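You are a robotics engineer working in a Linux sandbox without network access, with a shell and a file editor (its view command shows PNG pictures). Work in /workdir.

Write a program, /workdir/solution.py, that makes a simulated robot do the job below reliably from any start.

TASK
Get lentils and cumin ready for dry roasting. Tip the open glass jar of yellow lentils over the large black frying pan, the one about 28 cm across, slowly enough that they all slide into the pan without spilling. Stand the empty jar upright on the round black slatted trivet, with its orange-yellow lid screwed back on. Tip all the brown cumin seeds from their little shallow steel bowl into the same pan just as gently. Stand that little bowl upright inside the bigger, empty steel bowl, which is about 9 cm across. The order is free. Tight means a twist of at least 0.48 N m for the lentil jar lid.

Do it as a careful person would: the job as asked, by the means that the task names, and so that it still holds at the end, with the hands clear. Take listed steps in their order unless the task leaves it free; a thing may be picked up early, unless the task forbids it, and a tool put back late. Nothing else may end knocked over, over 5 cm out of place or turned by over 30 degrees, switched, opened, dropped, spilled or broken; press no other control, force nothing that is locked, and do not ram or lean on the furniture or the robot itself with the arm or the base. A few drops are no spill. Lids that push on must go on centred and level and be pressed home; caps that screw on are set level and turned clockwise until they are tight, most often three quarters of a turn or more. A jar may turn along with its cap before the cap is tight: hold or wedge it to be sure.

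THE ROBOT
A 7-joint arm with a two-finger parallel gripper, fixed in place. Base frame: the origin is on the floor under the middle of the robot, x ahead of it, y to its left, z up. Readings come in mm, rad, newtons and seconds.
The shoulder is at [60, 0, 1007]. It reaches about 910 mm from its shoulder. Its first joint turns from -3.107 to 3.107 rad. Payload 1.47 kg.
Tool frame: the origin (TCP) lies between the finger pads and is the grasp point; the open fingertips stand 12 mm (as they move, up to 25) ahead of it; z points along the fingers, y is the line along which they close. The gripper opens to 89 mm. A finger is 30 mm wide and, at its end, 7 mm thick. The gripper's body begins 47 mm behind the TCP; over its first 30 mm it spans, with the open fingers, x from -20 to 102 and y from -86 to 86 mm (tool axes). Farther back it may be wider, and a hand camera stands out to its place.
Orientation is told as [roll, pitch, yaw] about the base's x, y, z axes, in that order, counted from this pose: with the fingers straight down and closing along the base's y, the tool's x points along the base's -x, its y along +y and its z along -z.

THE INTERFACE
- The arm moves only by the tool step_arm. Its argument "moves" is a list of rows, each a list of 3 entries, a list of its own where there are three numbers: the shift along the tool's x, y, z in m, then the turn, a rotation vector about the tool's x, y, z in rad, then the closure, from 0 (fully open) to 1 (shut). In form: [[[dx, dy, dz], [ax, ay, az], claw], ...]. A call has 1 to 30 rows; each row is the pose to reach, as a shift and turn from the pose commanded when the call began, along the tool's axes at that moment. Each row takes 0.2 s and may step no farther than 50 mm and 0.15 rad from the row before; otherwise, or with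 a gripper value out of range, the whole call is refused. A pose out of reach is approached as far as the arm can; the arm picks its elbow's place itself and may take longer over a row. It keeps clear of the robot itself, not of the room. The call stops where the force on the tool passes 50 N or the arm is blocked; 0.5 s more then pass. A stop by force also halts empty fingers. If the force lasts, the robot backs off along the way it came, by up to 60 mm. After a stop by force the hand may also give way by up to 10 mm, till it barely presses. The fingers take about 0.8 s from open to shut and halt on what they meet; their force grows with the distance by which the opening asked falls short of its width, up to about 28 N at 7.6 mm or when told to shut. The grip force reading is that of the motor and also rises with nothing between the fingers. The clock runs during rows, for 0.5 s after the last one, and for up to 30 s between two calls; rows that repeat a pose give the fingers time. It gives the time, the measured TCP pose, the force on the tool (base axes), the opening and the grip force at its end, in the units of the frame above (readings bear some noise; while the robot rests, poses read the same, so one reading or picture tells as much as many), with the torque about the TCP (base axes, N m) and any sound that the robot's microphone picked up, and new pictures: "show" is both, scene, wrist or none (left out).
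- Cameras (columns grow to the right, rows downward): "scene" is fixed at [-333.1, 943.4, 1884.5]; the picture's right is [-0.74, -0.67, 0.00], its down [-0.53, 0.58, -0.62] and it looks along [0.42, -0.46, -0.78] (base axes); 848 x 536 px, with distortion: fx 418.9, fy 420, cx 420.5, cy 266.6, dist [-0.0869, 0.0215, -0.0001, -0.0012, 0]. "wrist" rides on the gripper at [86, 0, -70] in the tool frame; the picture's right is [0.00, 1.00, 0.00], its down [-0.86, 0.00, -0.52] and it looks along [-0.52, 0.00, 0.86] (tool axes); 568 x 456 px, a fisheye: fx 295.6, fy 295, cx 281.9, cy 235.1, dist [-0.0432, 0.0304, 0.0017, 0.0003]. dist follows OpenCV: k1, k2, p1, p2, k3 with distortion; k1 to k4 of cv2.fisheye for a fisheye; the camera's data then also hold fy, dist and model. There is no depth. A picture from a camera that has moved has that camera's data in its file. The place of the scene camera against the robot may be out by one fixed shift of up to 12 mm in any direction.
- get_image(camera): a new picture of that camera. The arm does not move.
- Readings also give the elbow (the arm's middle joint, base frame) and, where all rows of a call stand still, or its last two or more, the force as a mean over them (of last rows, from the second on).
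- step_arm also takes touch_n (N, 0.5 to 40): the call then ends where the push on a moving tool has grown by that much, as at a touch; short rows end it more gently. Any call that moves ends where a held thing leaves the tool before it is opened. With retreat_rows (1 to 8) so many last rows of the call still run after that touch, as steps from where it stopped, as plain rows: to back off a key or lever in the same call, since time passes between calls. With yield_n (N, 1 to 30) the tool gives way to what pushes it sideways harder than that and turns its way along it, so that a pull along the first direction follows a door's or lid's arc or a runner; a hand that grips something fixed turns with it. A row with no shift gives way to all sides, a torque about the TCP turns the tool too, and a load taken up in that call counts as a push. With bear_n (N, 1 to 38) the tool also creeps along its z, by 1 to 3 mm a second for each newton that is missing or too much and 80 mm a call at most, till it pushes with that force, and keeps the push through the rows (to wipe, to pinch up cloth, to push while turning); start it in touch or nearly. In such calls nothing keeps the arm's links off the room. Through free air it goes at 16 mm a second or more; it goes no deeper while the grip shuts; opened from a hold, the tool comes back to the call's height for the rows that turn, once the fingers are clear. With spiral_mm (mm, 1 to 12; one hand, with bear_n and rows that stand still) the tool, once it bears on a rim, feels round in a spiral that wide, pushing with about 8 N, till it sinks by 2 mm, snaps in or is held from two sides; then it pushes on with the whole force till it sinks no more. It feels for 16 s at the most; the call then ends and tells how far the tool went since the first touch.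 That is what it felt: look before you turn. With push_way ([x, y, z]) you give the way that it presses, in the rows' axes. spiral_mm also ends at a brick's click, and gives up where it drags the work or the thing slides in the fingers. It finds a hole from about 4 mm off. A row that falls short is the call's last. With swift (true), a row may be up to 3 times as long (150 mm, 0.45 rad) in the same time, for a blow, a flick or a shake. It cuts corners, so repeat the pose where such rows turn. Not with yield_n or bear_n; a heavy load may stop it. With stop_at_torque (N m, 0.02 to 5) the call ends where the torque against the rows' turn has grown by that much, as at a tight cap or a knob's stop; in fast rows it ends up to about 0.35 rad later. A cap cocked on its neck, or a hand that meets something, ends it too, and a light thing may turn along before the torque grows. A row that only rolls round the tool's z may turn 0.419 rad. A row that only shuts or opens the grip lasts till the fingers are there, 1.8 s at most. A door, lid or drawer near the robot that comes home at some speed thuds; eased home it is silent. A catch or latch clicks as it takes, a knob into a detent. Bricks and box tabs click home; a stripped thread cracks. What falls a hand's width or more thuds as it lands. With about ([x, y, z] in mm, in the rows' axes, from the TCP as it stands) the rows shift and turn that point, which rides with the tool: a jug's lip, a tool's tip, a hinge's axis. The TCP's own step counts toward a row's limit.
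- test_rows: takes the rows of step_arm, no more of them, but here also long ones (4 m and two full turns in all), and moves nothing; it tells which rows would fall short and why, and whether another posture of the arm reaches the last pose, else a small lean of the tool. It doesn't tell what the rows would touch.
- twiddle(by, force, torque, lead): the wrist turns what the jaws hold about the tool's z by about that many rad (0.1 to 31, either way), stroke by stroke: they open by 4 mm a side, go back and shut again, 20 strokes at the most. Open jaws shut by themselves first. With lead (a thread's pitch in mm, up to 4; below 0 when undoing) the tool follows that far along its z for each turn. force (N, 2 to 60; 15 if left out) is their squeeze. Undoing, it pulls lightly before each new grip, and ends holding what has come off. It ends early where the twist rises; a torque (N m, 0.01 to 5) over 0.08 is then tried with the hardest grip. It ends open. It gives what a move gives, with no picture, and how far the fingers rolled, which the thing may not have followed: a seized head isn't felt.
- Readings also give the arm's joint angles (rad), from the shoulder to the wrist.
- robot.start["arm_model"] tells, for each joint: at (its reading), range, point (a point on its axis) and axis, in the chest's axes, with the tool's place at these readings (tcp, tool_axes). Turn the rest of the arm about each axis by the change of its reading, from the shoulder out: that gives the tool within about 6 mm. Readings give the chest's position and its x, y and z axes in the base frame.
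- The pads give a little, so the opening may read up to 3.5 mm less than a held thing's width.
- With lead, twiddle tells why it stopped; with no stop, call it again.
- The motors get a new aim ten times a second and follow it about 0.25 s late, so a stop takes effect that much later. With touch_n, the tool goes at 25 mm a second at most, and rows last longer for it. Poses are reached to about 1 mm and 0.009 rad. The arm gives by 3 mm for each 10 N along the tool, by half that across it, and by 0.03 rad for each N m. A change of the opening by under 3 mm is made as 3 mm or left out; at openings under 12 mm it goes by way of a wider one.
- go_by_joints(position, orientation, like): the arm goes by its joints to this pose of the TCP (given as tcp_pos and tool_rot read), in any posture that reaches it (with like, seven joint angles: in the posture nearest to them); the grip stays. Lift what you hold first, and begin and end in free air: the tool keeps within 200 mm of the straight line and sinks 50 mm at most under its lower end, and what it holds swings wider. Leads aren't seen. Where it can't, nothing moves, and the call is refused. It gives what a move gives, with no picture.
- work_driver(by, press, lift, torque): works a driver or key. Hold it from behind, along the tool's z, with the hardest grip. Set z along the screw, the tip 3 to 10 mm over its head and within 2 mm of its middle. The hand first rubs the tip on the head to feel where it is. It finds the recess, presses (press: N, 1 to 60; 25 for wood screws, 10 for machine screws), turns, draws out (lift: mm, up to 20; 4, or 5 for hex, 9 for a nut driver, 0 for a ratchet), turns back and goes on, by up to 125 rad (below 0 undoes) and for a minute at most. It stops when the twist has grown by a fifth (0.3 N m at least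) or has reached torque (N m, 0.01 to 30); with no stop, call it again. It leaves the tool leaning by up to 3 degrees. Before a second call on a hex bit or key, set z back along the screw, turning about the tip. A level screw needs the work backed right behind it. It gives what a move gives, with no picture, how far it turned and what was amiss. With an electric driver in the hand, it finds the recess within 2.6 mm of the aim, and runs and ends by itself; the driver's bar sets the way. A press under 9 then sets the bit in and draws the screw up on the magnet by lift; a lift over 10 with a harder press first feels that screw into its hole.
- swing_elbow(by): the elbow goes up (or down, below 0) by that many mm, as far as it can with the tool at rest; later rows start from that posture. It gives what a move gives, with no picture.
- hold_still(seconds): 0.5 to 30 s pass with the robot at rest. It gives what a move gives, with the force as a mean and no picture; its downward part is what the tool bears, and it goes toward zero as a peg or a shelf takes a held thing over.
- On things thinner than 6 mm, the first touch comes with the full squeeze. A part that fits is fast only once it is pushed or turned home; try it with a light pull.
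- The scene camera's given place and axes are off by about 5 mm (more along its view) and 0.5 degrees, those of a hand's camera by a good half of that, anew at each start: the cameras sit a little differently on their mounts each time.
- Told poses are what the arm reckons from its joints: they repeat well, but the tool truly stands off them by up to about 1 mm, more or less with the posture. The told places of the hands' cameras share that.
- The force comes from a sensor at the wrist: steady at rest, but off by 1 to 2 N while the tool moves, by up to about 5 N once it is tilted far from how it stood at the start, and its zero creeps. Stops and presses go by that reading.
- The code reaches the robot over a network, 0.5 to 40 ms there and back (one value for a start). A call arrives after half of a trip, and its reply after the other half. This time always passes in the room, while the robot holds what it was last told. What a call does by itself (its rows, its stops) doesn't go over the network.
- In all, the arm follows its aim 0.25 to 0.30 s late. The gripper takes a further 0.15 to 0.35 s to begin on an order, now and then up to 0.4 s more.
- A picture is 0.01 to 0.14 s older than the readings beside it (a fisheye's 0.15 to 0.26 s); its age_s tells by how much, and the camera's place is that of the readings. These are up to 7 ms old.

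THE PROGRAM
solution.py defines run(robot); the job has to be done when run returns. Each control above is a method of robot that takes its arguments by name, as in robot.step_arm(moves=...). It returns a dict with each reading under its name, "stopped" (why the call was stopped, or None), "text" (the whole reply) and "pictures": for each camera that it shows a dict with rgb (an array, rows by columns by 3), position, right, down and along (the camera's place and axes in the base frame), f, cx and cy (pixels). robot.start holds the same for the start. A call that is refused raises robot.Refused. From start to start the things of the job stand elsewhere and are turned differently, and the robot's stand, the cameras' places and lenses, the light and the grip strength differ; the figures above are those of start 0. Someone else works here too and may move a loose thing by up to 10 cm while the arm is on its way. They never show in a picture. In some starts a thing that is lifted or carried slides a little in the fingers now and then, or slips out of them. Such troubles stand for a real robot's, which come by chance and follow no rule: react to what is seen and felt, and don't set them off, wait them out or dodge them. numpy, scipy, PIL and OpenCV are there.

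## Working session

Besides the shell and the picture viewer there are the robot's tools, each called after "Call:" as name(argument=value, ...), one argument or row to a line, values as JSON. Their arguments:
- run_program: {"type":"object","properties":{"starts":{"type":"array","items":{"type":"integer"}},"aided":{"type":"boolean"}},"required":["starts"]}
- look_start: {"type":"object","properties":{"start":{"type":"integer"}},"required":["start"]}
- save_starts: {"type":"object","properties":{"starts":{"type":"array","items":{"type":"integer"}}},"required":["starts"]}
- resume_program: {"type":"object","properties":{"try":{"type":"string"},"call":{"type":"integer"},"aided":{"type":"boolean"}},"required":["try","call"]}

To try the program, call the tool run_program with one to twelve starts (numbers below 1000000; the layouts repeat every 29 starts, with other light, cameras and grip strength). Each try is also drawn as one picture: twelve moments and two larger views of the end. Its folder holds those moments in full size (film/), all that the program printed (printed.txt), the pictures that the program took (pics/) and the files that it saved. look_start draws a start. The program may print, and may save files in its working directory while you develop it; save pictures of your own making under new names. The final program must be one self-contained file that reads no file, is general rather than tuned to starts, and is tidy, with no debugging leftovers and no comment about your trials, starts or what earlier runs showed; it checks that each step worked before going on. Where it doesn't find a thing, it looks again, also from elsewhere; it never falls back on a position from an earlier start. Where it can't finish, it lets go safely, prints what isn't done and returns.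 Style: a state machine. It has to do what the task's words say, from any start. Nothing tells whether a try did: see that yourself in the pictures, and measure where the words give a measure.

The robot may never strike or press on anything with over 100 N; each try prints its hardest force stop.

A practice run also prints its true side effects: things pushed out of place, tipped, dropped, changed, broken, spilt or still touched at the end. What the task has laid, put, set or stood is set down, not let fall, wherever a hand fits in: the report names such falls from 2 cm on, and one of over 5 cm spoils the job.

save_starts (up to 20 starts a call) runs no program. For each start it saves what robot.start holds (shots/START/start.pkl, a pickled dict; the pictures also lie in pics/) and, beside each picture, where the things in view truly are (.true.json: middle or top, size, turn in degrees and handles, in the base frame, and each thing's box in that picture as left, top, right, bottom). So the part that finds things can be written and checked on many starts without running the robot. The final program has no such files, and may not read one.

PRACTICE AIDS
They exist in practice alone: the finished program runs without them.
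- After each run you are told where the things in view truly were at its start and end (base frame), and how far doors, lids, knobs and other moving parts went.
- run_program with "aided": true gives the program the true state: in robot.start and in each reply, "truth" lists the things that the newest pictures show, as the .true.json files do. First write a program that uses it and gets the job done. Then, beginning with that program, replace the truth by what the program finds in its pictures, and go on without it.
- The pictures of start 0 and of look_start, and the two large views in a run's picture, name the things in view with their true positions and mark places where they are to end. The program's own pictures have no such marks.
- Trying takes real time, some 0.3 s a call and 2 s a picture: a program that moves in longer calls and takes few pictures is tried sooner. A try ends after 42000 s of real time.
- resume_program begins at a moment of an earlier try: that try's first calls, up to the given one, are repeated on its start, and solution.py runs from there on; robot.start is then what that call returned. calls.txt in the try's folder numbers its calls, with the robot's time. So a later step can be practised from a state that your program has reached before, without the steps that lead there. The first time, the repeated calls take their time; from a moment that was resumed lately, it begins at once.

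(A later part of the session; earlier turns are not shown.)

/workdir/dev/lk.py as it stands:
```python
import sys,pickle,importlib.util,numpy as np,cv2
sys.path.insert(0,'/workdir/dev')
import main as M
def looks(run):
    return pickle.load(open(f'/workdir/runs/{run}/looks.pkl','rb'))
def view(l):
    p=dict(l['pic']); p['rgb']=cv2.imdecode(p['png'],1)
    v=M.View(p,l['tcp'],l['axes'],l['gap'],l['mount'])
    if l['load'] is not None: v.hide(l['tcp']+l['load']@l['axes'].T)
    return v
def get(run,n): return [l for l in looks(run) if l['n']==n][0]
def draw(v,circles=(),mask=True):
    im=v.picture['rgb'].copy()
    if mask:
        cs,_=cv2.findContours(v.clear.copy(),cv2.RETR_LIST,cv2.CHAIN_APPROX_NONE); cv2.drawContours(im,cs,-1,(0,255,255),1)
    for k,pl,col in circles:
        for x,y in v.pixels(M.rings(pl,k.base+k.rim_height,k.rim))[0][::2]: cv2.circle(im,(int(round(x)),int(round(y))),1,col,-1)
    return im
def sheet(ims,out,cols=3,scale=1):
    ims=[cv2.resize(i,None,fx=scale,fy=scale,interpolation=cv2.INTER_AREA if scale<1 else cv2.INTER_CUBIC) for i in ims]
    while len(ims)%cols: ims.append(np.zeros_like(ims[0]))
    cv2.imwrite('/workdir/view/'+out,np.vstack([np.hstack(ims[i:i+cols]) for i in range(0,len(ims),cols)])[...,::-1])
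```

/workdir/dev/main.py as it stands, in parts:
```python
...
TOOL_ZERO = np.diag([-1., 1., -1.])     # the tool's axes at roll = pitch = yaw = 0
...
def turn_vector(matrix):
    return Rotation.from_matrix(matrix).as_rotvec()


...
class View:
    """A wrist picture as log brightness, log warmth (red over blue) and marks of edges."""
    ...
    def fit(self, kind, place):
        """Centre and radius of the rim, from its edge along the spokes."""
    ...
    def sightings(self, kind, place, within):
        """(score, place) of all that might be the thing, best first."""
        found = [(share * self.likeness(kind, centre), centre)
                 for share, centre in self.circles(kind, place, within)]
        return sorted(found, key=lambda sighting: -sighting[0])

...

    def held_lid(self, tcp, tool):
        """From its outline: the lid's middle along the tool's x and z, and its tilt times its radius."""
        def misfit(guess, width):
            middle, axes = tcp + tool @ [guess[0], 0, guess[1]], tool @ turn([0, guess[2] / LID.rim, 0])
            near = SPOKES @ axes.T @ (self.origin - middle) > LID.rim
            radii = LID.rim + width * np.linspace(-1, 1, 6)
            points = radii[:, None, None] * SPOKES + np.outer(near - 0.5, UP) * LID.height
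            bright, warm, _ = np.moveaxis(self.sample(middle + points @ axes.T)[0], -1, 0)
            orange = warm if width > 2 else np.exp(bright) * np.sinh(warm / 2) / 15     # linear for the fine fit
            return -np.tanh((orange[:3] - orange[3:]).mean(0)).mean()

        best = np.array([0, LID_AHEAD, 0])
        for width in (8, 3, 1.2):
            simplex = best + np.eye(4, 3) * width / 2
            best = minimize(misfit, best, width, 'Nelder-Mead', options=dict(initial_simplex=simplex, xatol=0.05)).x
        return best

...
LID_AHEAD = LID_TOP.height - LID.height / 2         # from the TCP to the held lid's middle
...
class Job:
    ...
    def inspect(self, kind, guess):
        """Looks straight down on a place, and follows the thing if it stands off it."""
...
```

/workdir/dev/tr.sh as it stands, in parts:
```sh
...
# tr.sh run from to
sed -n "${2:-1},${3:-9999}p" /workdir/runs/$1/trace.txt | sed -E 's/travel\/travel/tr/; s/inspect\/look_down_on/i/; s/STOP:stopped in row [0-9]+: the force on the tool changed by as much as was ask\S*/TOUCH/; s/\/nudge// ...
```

```bash
cd /workdir && python dev/ev.py 037 | cut -c1-200 | grep -v "lid touches [12]$"; f(){ sed -E 's/travel\/travel/tr/; s/, /,/g; s/inspect\/look_down_on/i/; s/q\[[^]]*\] //; s/STOP:stopped in row [0-9]+: the force on the tool changed by as much as was ask\S*/TOUCH/; s/\/nudge//' | cut -c1-${1:-190}; }; echo ==16; grep "cap_jar\|recover" runs/037_start16/trace.txt | head -16 | f; echo ==20; grep "cap_jar\|recover" runs/037_start20/trace.txt | sed -n 12,32p | f
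```

```text
  60 MOVE jar [482 391]->[422 463] in empty_jar/find/inspect/look_down_on/travel/unfold dist 166->173
  155 empty_bowl/empty/pour/carry/go stopped in row 18: the arm was blocked; the commanded pose is now the 
  156 recover/put_back/carry/lift_to/go stopped in row 1: the arm was blocked; the commanded pose is now the m
  157 recover/touch_down/nudge stopped in row 1: the arm was blocked; the commanded pose is now the m
  158 recover/touch_down/nudge stopped in row 1: the arm was blocked; the commanded pose is now the m
  159 recover/touch_down/nudge stopped in row 3: the arm was blocked; the commanded pose is now the m
  159 MOVE pan [-28 727]->[ 23 644] in recover/touch_down/nudge dist 207->188
  159 MOVE steel [149 459]->[164 437] in recover/touch_down/nudge dist 138->143
037_start20 lid touches 3
  116 tighten_lid/press_and_twist/bear_down/nudge stopped in row 2: the force on the tool passed its limit at 58 N (the 
  121 tighten_lid/press_and_twist/bear_down/nudge stopped in row 2: the force on the tool passed its limit at 59 N (the 
  126 tighten_lid/press_and_twist/bear_down/nudge stopped in row 2: the force on the tool passed its limit at 55 N (the 
  130 tighten_lid/press_and_twist/bear_down/nudge stopped in row 2: the force on the tool passed its limit at 57 N (the 
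  135 tighten_lid/press_and_twist/nudge stopped in row 7: the force on the tool passed its limit at 54 N (the 
  146 tighten_lid/press_and_twist/nudge stopped in row 3: the force on the tool passed its limit at 58 N (the 
  155 tighten_lid/press_and_twist/nudge stopped in row 4: the force on the tool passed its limit at 55 N (the 
  177 empty_bowl/empty/pour/carry/go stopped in row 27: the arm was blocked; the commanded pose is now the 
  178 recover/put_back/carry/lift_to/go stopped in row 2: the arm was blocked; the commanded pose is now the m
  179 recover/touch_down/nudge stopped in row 3: the arm was blocked; the commanded pose is now the m
  157 recover/touch_down/nudge stopped in row 3: the arm was blocked; the commanded pose is now the m
  161 MOVE pan [  7 697]->[  0 687] in recover/rise dist 136->190
  161 MOVE cumin [ 28 567]->[ 23 552] in recover/rise dist 19->151
037_start26 lid touches 3
  178 empty_bowl/empty/pour/go stopped in row 28: the arm was blocked (arm near the robot's body); th
037_start28 lid touches 3
==16
65 144s cap_jar/find/i/travel/go [389.6,417.4,1090.1] F[0.2,-0.3,0.1] T0.02 g88.9   | 
66 look cap_jar/find/i/look 
67 145s cap_jar/find/i/travel/go [329.1,323.2,1089.6] F[-0.2,-0.3,-0.1] T0.0 g88.9   | 
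68 look cap_jar/find/i/look 
69 150s cap_jar/take/travel/go [370.3,365.7,1090.3] F[0.0,-0.1,0.0] T0.0 g88.9   | 
70 152s cap_jar/take/travel/go [368.4,366.3,1004.9] F[0.1,0.0,-0.3] T0.01 g88.9   | 
71 look cap_jar/take/still_at/look 
72 154s cap_jar/take/set_gap [368.4,366.2,1005.0] F[0.1,0.0,-0.0] T0.0 g81.9   | 
73 156s cap_jar/take/go [369.5,366.3,977.1] F[-0.3,-1.0,0.7] T-0.02 g81.9 TOUCH  | 
74 157s recover/set_gap [368.3,365.8,977.6] F[-0.3,-0.6,0.3] T-0.02 g88.9   | 
75 160s recover/rise [369.0,367.4,1090.6] F[0.3,0.2,0.0] T0.0 g88.9   | 
76 161s recover/set_gap [369.0,367.3,1090.2] F[0.2,0.2,0.1] T0.0 g88.9   | 
77 166s cap_jar/find/i/travel/go [388.8,418.0,1089.6] F[-0.1,-0.1,0.2] T-0.01 g88.9   | 
78 look cap_jar/find/i/look 
79 167s cap_jar/find/i/travel/go [332.1,322.4,1090.1] F[0.0,-0.3,-0.1] T0.0 g88.9   | 
80 look cap_jar/find/i/look 
==20
75 look cap_jar/seat_lid/look 
76 155s cap_jar/seat_lid/lift_to/go [333.5,402.7,965.3] F[-0.1,0.2,-0.1] T-0.01 g67.6   | lid [332,403,952] y-45 t0
77 157s cap_jar/seat_lid/find/i/travel/rise [333.0,402.5,1088.8] F[0.2,0.2,0.0] T0.01 g67.6   | lid [332,403,1076] y-45 t1
78 160s cap_jar/seat_lid/find/i/travel/go [410.3,333.8,1091.1] F[0.2,0.2,-0.1] T-0.01 g67.6   | lid [411,337,1082] y-84 t19
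79 look cap_jar/seat_lid/find/i/look 
80 162s cap_jar/seat_lid/travel/go [473.0,394.4,1089.9] F[0.2,0.0,0.3] T0.0 g67.6   | lid [472,396,1087] y-85 t1
81 look cap_jar/seat_lid/look 
82 164s cap_jar/seat_lid/go [475.8,396.1,1064.7] F[-0.0,-0.1,0.4] T0.0 g67.6   | lid [474,396,1062] y-84 t15
83 165s cap_jar/seat_lid/touch_down [475.9,396.0,1064.5] F[0.1,0.1,0.2] T-0.01 g67.6   | 
84 168s cap_jar/seat_lid/touch_down [476.6,396.3,1045.7] F[0.2,-0.1,1.8] T0.0 g67.6   | lid [475,397,1043] y-84 t15
85 169s recover/put_back/carry/lift_to/go [474.6,395.3,1072.4] F[0.0,0.0,0.0] T0.0 g67.6  ['out of reach,approached as far as the arm can: row 5 (row 5: the arm is stretched; short by 9.0 mm
86 172s recover/put_back/carry/go [476.7,395.8,1082.4] F[0.1,0.2,-0.0] T-0.01 g67.6   | lid [475,397,1080] y-55 t1
87 173s recover/put_back/carry/lift_to/go [476.7,395.7,1073.7] F[0.0,0.3,0.2] T0.0 g67.6   | lid [475,397,1071] y-55 t1
88 176s recover/put_back/carry/go [333.3,403.1,1073.7] F[0.0,0.2,0.0] T0.01 g67.6   | lid [332,404,1071] y-43 t1
89 178s recover/put_back/lower/go [334.2,402.8,955.4] F[0.0,0.1,0.1] T0.01 g67.6   | lid [333,403,952] y-43 t1
90 179s recover/put_back/lower/touch_down [334.2,402.9,955.9] F[0.0,0.2,0.1] T0.02 g67.6   | 
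91 182s recover/put_back/lower/touch_down [334.4,402.8,934.5] F[0.1,0.2,0.6] T0.0 g67.6 TOUCH  | lid [333,403,932] y-43 t1
92 183s recover/put_back/lower/touch_down [334.5,402.9,934.4] F[0.1,0.1,2.4] T0.01 g67.6   | 
93 184s recover/set_gap [334.2,402.8,933.5] F[0.1,0.1,1.0] T0.0 g81.6   | lid [334,403,922] y-43 t0
94 188s recover/rise [333.4,402.3,1089.4] F[0.2,0.2,-0.1] T0.0 g81.6   | 
95 189s recover/set_gap [333.4,402.3,1089.5] F[0.0,0.1,0.0] T-0.01 g88.3   | 
```

```bash
cd /workdir && f(){ sed -E 's/travel\/travel/tr/; s/, /,/g; s/inspect\/look_down_on/i/; s/q\[[^]]*\] //; s/STOP:stopped in row [0-9]+: the force on the tool changed by as much as was ask\S*/TOUCH/; s/\/nudge//' | cut -c1-${1:-190}; }; echo == 16; grep -E "TOUCH|STOP|lid \[" runs/037_start16/trace.txt | head -12 | f 200; grep "empty_jar/empty/stand_at/lower/go" runs/037_start16/trace.txt | f; echo == 21; sed -n 110,140p runs/037_start21/trace.txt | f 150 | sed 's/tighten_lid\/press_and_twist//'; python - <<'E'
import sys; sys.path.insert(0,'dev')
from lk import *
ims=[]
for run,n in (('037_start16',68),('037_start16',71),('037_start20',81)):
    l=get(run,n); v=view(l); ims.append(draw(v,[(M.JAR,l['places']['jar'],(255,0,0))]))
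    print({k:p.round() for k,p in l['places'].items()}, np.degrees(M.turn_vector(l['axes']@M.TOOL_ZERO.T)).round())
print(v.held_lid(l['tcp'],l['axes']))
sheet(ims,'a.png',3)
E
```

```text
== 16
1 4s survey/unfold [473.1,75.1,1224.8] F[0.0,0.1,0.0] T0.0 g88.9   | lid [368,368,922] y-45 t0
54 127s empty_jar/empty/stand_at/lower/touch_down [481.9,388.2,990.4] F[0.1,-0.4,-0.3] T0.07 g77.2 TOUCH  | jar [482,391,977] y-134 t0
73 156s cap_jar/take/go [369.5,366.3,977.1] F[-0.3,-1.0,0.7] T-0.02 g81.9 TOUCH  | 
85 178s cap_jar/take/go [369.2,366.9,978.1] F[-0.5,-0.8,1.1] T-0.01 g81.9 TOUCH  | 
97 199s cap_jar/take/go [369.3,367.6,981.3] F[-0.5,-0.5,0.9] T-0.02 g81.9 TOUCH  | 
109 221s cap_jar/take/go [369.6,365.8,976.3] F[-0.2,0.1,0.1] T0.0 g81.9 TOUCH  | jar [423,463,976] y-126 t0
121 244s cap_jar/take/go [369.7,366.5,958.1] F[0.2,-0.1,0.2] T0.0 g81.9 TOUCH  | jar [425,467,976] y-125 t0
133 268s cap_jar/take/go [369.1,366.5,953.6] F[0.2,-0.2,0.1] T0.0 g81.9 TOUCH  | jar [426,469,976] y-124 t0
145 291s cap_jar/take/go [368.9,366.3,944.6] F[0.1,0.0,0.0] T0.0 g81.9 TOUCH  | jar [427,471,976] y-123 t0
161 320s cap_jar/seat_lid/lift_to/go [368.7,366.4,965.5] F[0.3,0.3,0.0] T0.01 g68.1   | lid [367,367,952] y-45 t0
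162 322s cap_jar/seat_lid/find/i/travel/rise [369.5,365.2,1089.4] F[0.3,-0.1,0.2] T0.01 g68.1   | lid [367,366,1076] y-45 t1
163 327s cap_jar/seat_lid/find/i/travel/go [375.0,401.7,1091.1] F[0.3,0.2,-0.1] T0.01 g68.1   | lid [376,405,1078] y47 t20
52 123s empty_jar/empty/stand_at/lower/go [482.1,387.9,1010.9] F[0.1,-0.4,-2.8] T0.04 g77.2   | jar [482,390,997] y-134 t0
== 21
109 231s /bear_down [381.5,373.1,993.8] F[-5.0,-4.4,45.1] T-0.01 g88.9   | 
110 232s /bear_down [381.4,373.1,993.8] F[-2.8,-1.6,45.6] T0.03 g88.9   | 
111 233s /bear_down [381.3,373.2,993.8] F[-1.0,-1.2,46.3] T0.03 g88.9   | 
112 234s /bear_down [381.3,373.2,993.8] F[-1.1,-0.9,46.2] T0.03 g88.9   | 
113 235s /bear_down [381.3,373.1,993.8] F[-1.8,-2.0,47.5] T0.03 g88.9   | 
114 236s /bear_down [381.3,372.9,993.9] F[0.6,0.5,44.6] T-0.02 g88.9   | 
115 237s /bear_down [381.3,373.2,993.8] F[-1.0,0.3,48.8] T0.0 g88.9   | 
116 238s /bear_down [381.7,373.1,995.3] F[-1.2,-1.3,3.4] T-0.03 g88.9 STOP:stopped in row 2: the force on the tool passed i
117 239s /bear_down [382.2,373.4,995.1] F[-4.5,-5.2,17.9] T-0.11 g88.9  ['stops so far: 1,the hardest at 58 N'] | 
118 240s /bear_down [381.9,373.1,994.6] F[-4.5,-4.7,28.6] T-0.03 g88.9  ['stops so far: 1,the hardest at 58 N'] | 
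119 241s /bear_down [381.8,373.4,994.1] F[-3.9,-5.0,40.1] T-0.17 g88.9  ['stops so far: 1,the hardest at 58 N'] | 
120 249s  [383.8,373.2,994.0] F[0.4,-3.6,33.9] T0.31 g88.9  ['stops so far: 1,the hardest at 58 N'] | jar [383,372,977] y75
121 250s /bear_down [383.6,373.2,995.2] F[-2.4,-1.7,5.9] T-0.03 g88.9 STOP:stopped in row 2: the force on the tool passed i
122 251s /bear_down [383.8,373.3,995.0] F[-4.3,-4.5,17.7] T-0.04 g88.9  ['stops so far: 2,the hardest at 59 N'] | 
123 252s /bear_down [384.0,373.4,994.4] F[-4.1,-4.1,29.3] T-0.01 g88.9  ['stops so far: 2,the hardest at 59 N'] | 
124 252s /bear_down [383.9,373.5,994.2] F[-6.2,-7.2,41.8] T0.05 g88.9  ['stops so far: 2,the hardest at 59 N'] | 
125 254s /bear_down [383.6,373.6,993.7] F[-4.6,-5.5,44.4] T0.01 g88.9  ['stops so far: 2,the hardest at 59 N'] | 
126 254s /bear_down [383.7,373.5,995.3] F[-1.5,-0.9,3.7] T-0.01 g88.9 STOP:stopped in row 2: the force on the tool passed i
127 256s /bear_down [383.8,373.6,995.0] F[-4.3,-4.4,17.2] T-0.06 g88.9  ['stops so far: 3,the hardest at 59 N'] | 
128 256s /bear_down [383.9,373.5,994.5] F[-4.8,-4.8,28.5] T-0.02 g88.9  ['stops so far: 3,the hardest at 59 N'] | 
129 258s /bear_down [383.8,373.7,994.0] F[-6.1,-6.3,40.0] T0.01 g88.9  ['stops so far: 3,the hardest at 59 N'] | 
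130 259s /bear_down [384.2,374.0,995.5] F[-1.3,-1.3,3.6] T-0.02 g88.9 STOP:stopped in row 2: the force on the tool passed i
131 260s /bear_down [384.2,373.8,995.1] F[-3.9,-4.0,16.1] T-0.04 g88.9  ['stops so far: 4,the hardest at 59 N'] | 
132 261s /bear_down [384.2,373.9,994.6] F[-6.0,-7.3,30.8] T0.0 g88.9  ['stops so far: 4,the hardest at 59 N'] | 
133 262s /bear_down [384.1,374.0,994.0] F[-3.9,-5.9,42.4] T-0.02 g88.9  ['stops so far: 4,the hardest at 59 N'] | 
134 263s /bear_down [383.9,374.0,993.9] F[-3.5,-4.1,42.5] T-0.04 g88.9  ['stops so far: 4,the hardest at 59 N'] | 
135 266s  [385.0,373.9,995.3] F[-2.1,-1.6,4.8] T-0.01 g88.9 STOP:stopped in row 7: the force on the tool passed its limit a
136 267s /bear_down [385.1,373.8,995.0] F[-4.0,-3.5,16.2] T-0.04 g88.9  ['stops so far: 5,the hardest at 59 N'] | 
137 268s /bear_down [385.1,374.0,994.7] F[-4.9,-4.3,27.6] T0.0 g88.9  ['stops so far: 5,the hardest at 59 N'] | 
138 269s /bear_down [385.0,374.0,994.3] F[-6.0,-7.1,41.8] T0.08 g88.9  ['stops so far: 5,the hardest at 59 N'] | 
139 270s /bear_down [384.9,374.0,993.8] F[-3.1,-3.1,42.3] T-0.03 g88.9  ['stops so far: 5,the hardest at 59 N'] | 
{'lid': array([366., 367.]), 'jar': array([424., 462.]), 'trivet': array([692.,  65.]), 'little bowl': array([339., 539.]), 'frying pan': array([108., 672.]), 'steel bowl': array([266., 415.])} [  23.   10. -128.]
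{'lid': array([369., 366.]), 'jar': array([424., 462.]), 'trivet': array([692.,  65.]), 'little bowl': array([339., 539.]), 'frying pan': array([108., 672.]), 'steel bowl': array([266., 415.])} [  0.  -0. -40.]
{'lid': array([334., 403.]), 'jar': array([474., 394.]), 'trivet': array([618., 161.]), 'little bowl': array([343., 538.]), 'frying pan': array([ 73., 708.]), 'steel bowl': array([214., 498.])} [  -0.    0. -136.]
[-2.1854122  12.86328103  8.31003271]
```

View /workdir/view/a.png

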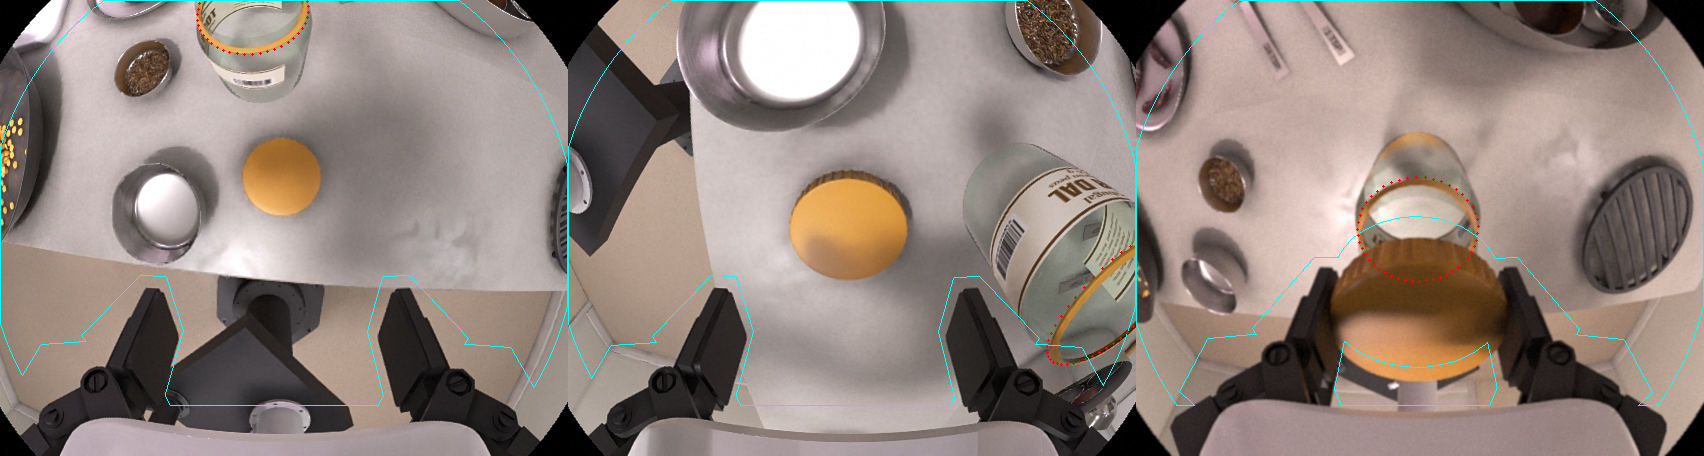

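```bash
cd /workdir && for s in 15 16 17 18 20 21 22 23 24 25 26 28; do echo -n "$s: "; grep "tighten_lid/press_and_twist/nudge" runs/037_start$s/trace.txt | sed -E 's/.*F\[([^]]*)\] T([-0-9.]+).*q\[[^]]*\] (STOP:stopped in row [0-9]+: the [a-z]+)?.*\| ?(.*)/F\1 T\2 \3 \4;/; s/F[-0-9.]+, [-0-9.]+, /F/; s/STOP:stopped in //; s/\[[^]]*\] //g; s/ t0//g' | head -n -1 | tr '\n' ' ' | cut -c1-420; echo; done; python - <<'E'
import sys; sys.path.insert(0,'dev')
from lk import *
import inspect
src=inspect.getsource(M.View.held_lid)
import textwrap
src=textwrap.dedent(src).replace('(self, tcp, tool)','(self, tcp, tool, start)').replace('best = np.array([0, LID_AHEAD, 0])','best = np.array(start,float)').replace('return best','return best.round(1), round(float(misfit(best,3)),3), round(float(misfit(best,1.2)),3)')
exec(src,M.__dict__)
for run,n in (('037_start20',81),('037_start20',75),('036_start15',101)):
  l=get(run,n); v=view(l); print((np.array(l['truth']['lid']['centre'])-l['tcp'])@l['axes'])
  for st in ([0,13,0],[0,3,0],[0,20,0],[-6,5,0]): print(st,M.held_lid(v,l['tcp'],l['axes'],st))
E
```

```text
15: F3.5 T0.02 row 19: the torque lid y-15; 

16: F3.8 T0.01 row 20: the torque jar y-179; lid y95; 

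17: F4.5 T0.01 row 19: the torque jar y17; lid y-40; 

18: F2.9 T0.03 row 17: the torque lid y-41; 

20: F4.7 T-0.01 row 24: the torque jar y-121; lid y-66; 

21: F33.9 T0.31  jar y75; lid y-78; F4.8 T-0.01 row 7: the force jar y71; lid y-82; F4.1 T0.0 row 3: the force ; F4.0 T0.0 row 4: the force ; F4.4 T-0.01 row 11: the torque jar y67; lid y-88; 

22: F3.2 T0.04 row 16: the torque lid y-71; 

23: F3.0 T-0.02 row 17: the torque lid y-98; 

24: F3.6 T0.01 row 24: the torque lid y-99; 

25: F4.4 T-0.02 row 20: the torque lid y-76; 

26: F46.7 T0.58  jar y-173; lid y-82; 

28: F3.8 T0.01 row 20: the torque jar y-101; lid y-77; 

[ 0.38433309 -1.84553489  2.90108412]
[0, 13, 0] (array([-2.2, 12.9,  8.3]), -0.218, -0.27)
[0, 3, 0] (array([-0.4,  3.6, -0.5]), -0.435, -0.654)
[0, 20, 0] (array([-2. , 11.5,  6.8]), -0.217, -0.284)
[-6, 5, 0] (array([-0.4,  3.6, -0.4]), -0.434, -0.654)
[ 0.09277794 -1.4564159  13.5059337 ]
[0, 13, 0] (array([-1.6, 15.5, -0.8]), -0.482, -0.681)
[0, 3, 0] (array([-1.6, 15.5, -0.8]), -0.482, -0.681)
[0, 20, 0] (array([-1.6, 15.3, -0.8]), -0.481, -0.681)
[-6, 5, 0] (array([-1.6, 15.5, -0.8]), -0.481, -0.681)
[ 0.23848204  0.7619394  12.90048738]
[0, 13, 0] (array([-0.4, 12.8,  0.5]), -0.466, -0.673)
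[0, 3, 0] (array([-0.4, 12.9,  0.4]), -0.466, -0.673)
[0, 20, 0] (array([-0.4, 12.9,  0.5]), -0.465, -0.673)
[-6, 5, 0] (array([-0.4, 12.8,  0.5]), -0.466, -0.673)
```

```bash
cd /workdir && f(){ sed -E 's/travel\/travel/tr/; s/, /,/g; s/inspect\/look_down_on/i/; s/q\[[^]]*\] //; s/STOP:stopped in row [0-9]+: the force on the tool changed by as much as was ask\S*/TOUCH/; s/\/nudge//' | cut -c1-${1:-190}; }; grep "nest_bowl/\(take\|lift\|still\)" runs/037_start20/trace.txt | head -10 | f; python - <<'E'
import sys,glob; sys.path.insert(0,'dev')
from lk import *
from dataclasses import replace
ims=[]
for d in sorted(glob.glob('runs/03[67]*_start*/looks.pkl')):
    run=d.split('/')[1]
    for l in looks(run):
        if l['tag']=='nest_bowl/still_at/look':
            l['load']=None; v=view(l); p=l['places']['little bowl']; K=replace(M.HANGING_BOWL,alone=False)
            s=v.sightings(K,p,14); c=np.array(l['truth']['cumin']['centre'])
            print(run,l['n'],(c[:2]-p).round(),c[2],[('%.2f'%a,(q-p).round().tolist(),(v.fit(K,q)[0]-p).round().tolist()) for a,q in s[:2]])
            if run in('037_start20','036_start12'): ims.append(draw(v,[(K,p,(255,0,0))]))
sheet(ims[:3],'a.png',3)
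E
```

```text
232 444s nest_bowl/take/travel/go [365.9,488.5,1090.2] F[-0.2,-0.1,0.1] T0.01 g88.3   | 
233 446s nest_bowl/take/travel/go [365.8,489.7,1010.1] F[-0.1,0.3,-0.4] T0.01 g88.3   | 
234 look nest_bowl/take/still_at/look 
235 448s nest_bowl/take/set_gap [365.8,489.6,1010.2] F[-0.2,0.0,-0.1] T0.01 g13.2   | 
236 451s nest_bowl/take/go [365.4,488.7,949.4] F[-0.3,0.1,0.2] T0.02 g13.2   | 
237 453s nest_bowl/take/set_gap [365.4,488.6,950.2] F[-0.2,-0.1,0.2] T0.02 g40.7   | cumin [364,490,926] y163 t0
238 454s nest_bowl/take [365.3,488.7,949.9] F[-0.4,0.0,0.8] T0.02 g40.7   | 
239 455s nest_bowl/lift_to/go [365.7,488.8,980.2] F[-0.1,-0.3,-0.1] T0.01 g40.5   | cumin [367,486,926] y163 t0
240 look nest_bowl/still_at/look 
258 478s nest_bowl/take/travel/go [378.1,477.3,1090.3] F[-0.2,-0.1,-0.0] T0.01 g88.8   | 
036_start10 225 [1. 0.] 956.0 [('0.64', [1.0, 0.0], [1.0, 0.0])]
036_start11 214 [-0. -0.] 957.0 [('0.52', [1.0, 2.0], [1.0, 2.0])]
036_start12 209 [-55. -37.] 926.0 []
036_start12 234 [1. 0.] 957.0 [('0.39', [1.0, 2.0], [1.0, 2.0]), ('0.37', [-4.0, 2.0], [-4.0, 2.0])]
036_start13 193 [0. 1.] 956.0 [('0.59', [1.0, 2.0], [1.0, 2.0])]
036_start14 203 [ 0. -0.] 957.0 [('0.64', [-0.0, 2.0], [-0.0, 2.0])]
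036_start15 433 [ 1. -1.] 957.0 [('0.48', [-1.0, -2.0], [-1.0, -2.0])]
036_start8 210 [-0.  1.] 956.0 [('0.50', [-0.0, 0.0], [-0.0, 0.0])]
036_start9 192 [ 0. -0.] 957.0 [('0.45', [-0.0, -2.0], [-0.0, -2.0])]
037_start15 195 [ 1. -1.] 956.0 [('0.47', [0.0, -2.0], [0.0, -2.0])]
037_start18 198 [-1.  0.] 957.0 [('0.49', [1.0, 2.0], [1.0, 2.0])]
037_start20 240 [ 1. -3.] 926.0 []
037_start20 266 [-1.  1.] 956.0 [('0.54', [-0.0, 3.0], [-0.0, 3.0])]
037_start21 237 [0. 1.] 956.0 [('0.50', [1.0, 1.0], [1.0, 1.0])]
037_start25 208 [-0.  0.] 956.0 [('0.43', [-2.0, 1.0], [-2.0, 1.0])]
037_start28 239 [1. 1.] 957.0 [('0.56', [-0.0, 1.0], [-0.0, 1.0])]
```

View /workdir/view/a.png

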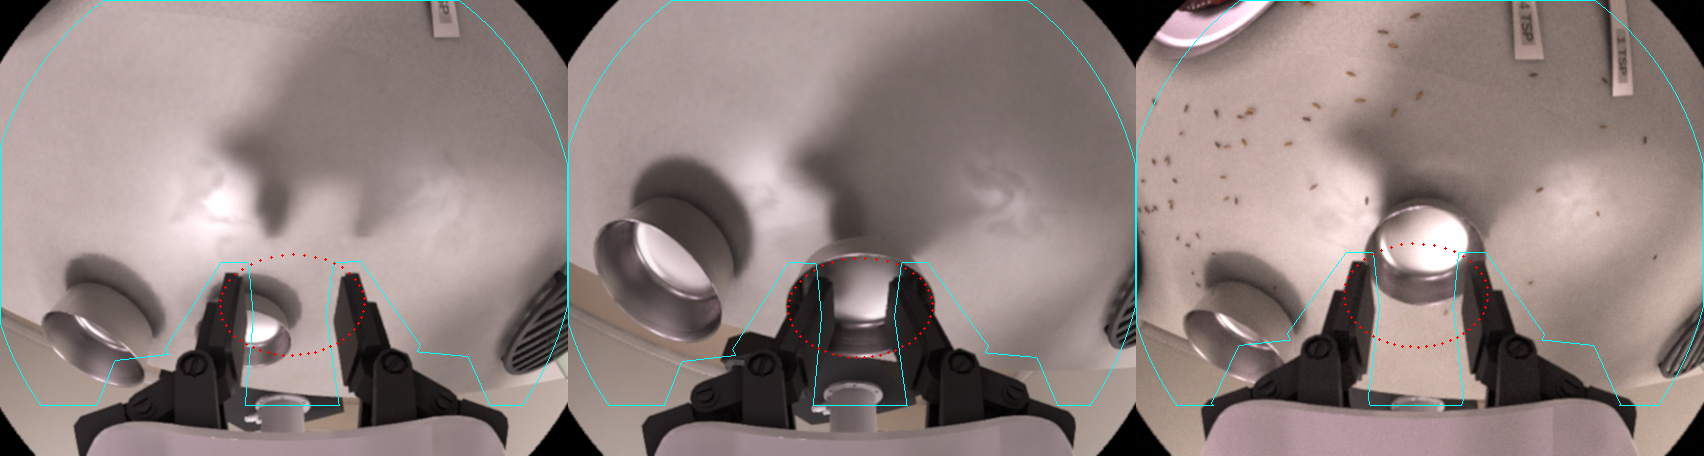

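```bash
cd /workdir && grep "empty_bowl/empty/\(pour\|stand_at\)" runs/037_start20/trace.txt | grep -v " look " | sed -E 's/, /,/g; s/empty_bowl\/empty\///' | cut -c1-200 | head -12; python - <<'E'
import sys,glob; sys.path.insert(0,'dev')
from lk import *
ims=[]
for run in ('037_start20','037_start15','037_start18','037_start21','037_start25','037_start28'):
    l=[l for l in looks(run) if l['tag'].startswith('nest_bowl/stands_on/inspect')][-1]
    im=view(l).picture['rgb'][:330].copy(); cv2.putText(im,run,(200,320),0,0.7,(255,0,0),2); ims.append(im)
sheet(ims,'a.png',3)
E
```

```text
205 378s pour/carry/lift_to/go [362.9,484.0,1011.3] F[-2.8,2.0,0.2] T-0.23 g61.6 q[1.0,-0.0,0.0,2.4,0.1,-0.1,-0.1]   | cumin [365,493,991] y153 t0
206 383s pour/carry/go [81.0,637.5,1011.2] F[-0.6,0.6,-0.1] T0.01 g61.6 q[1.4,0.2,0.1,2.2,-0.1,-0.1,0.1]   | cumin [79,647,991] y-177 t0
207 386s pour/go [76.0,638.2,1080.1] F[-0.4,0.5,-0.2] T-0.04 g61.6 q[1.2,0.1,0.4,2.1,-0.0,0.1,-0.5]   | cumin [78,648,1061] y-156 t22
209 388s pour/go [77.4,702.5,1065.0] F[-0.6,0.7,-0.1] T-0.06 g61.6 q[1.7,0.4,-0.2,2.0,-0.1,-0.7,-0.3]   | cumin [79,721,1054] y-171 t40
210 393s pour/go [78.6,702.3,1055.0] F[-0.5,0.6,0.3] T-0.06 g61.6 q[1.9,0.5,-0.4,2.0,-0.1,-0.8,-0.9]   | cumin [85,721,1048] y-155 t66
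211 399s pour/go [76.7,702.7,1055.0] F[-0.7,0.9,0.0] T-0.08 g61.2 q[2.1,0.6,-0.7,2.0,-0.2,-0.8,-1.4]   | cumin [84,722,1056] y-29 t99
212 406s pour/go [76.8,702.9,1054.7] F[-0.4,0.7,0.1] T-0.07 g61.2 q[2.1,0.6,-0.7,2.0,-0.2,-0.9,-2.2]   | cumin [80,723,1061] y-10 t125
213 408s pour/go [78.1,701.9,1055.2] F[-0.4,0.8,0.1] T-0.05 g61.2 q[2.1,0.6,-0.7,2.0,-0.2,-0.9,-2.1]   | 
214 414s pour/go [77.6,702.6,1079.8] F[-0.3,0.4,-0.3] T-0.03 g61.2 q[1.7,0.3,-0.2,1.8,0.1,0.2,-0.1]   | cumin [75,711,1060] y-174 t1
215 416s stand_at/carry/lift_to/go [76.2,702.9,1010.7] F[-0.6,0.4,-0.3] T-0.05 g61.2 q[1.6,0.3,-0.0,1.9,0.2,0.0,-0.2]   | cumin [74,712,991] y-173 t1
216 422s stand_at/carry/go [367.6,478.8,1011.5] F[-0.5,0.2,-0.3] T0.25 g60.8 q[1.3,-0.1,-0.3,2.4,-0.2,-0.1,0.2]   | cumin [369,487,992] y158 t2
217 424s stand_at/lower/go [363.1,485.9,965.9] F[-0.8,1.1,-0.3] T-0.1 g60.8 q[1.2,0.1,-0.4,2.3,-1.0,-0.2,0.9]   | cumin [364,494,946] y159 t2
```

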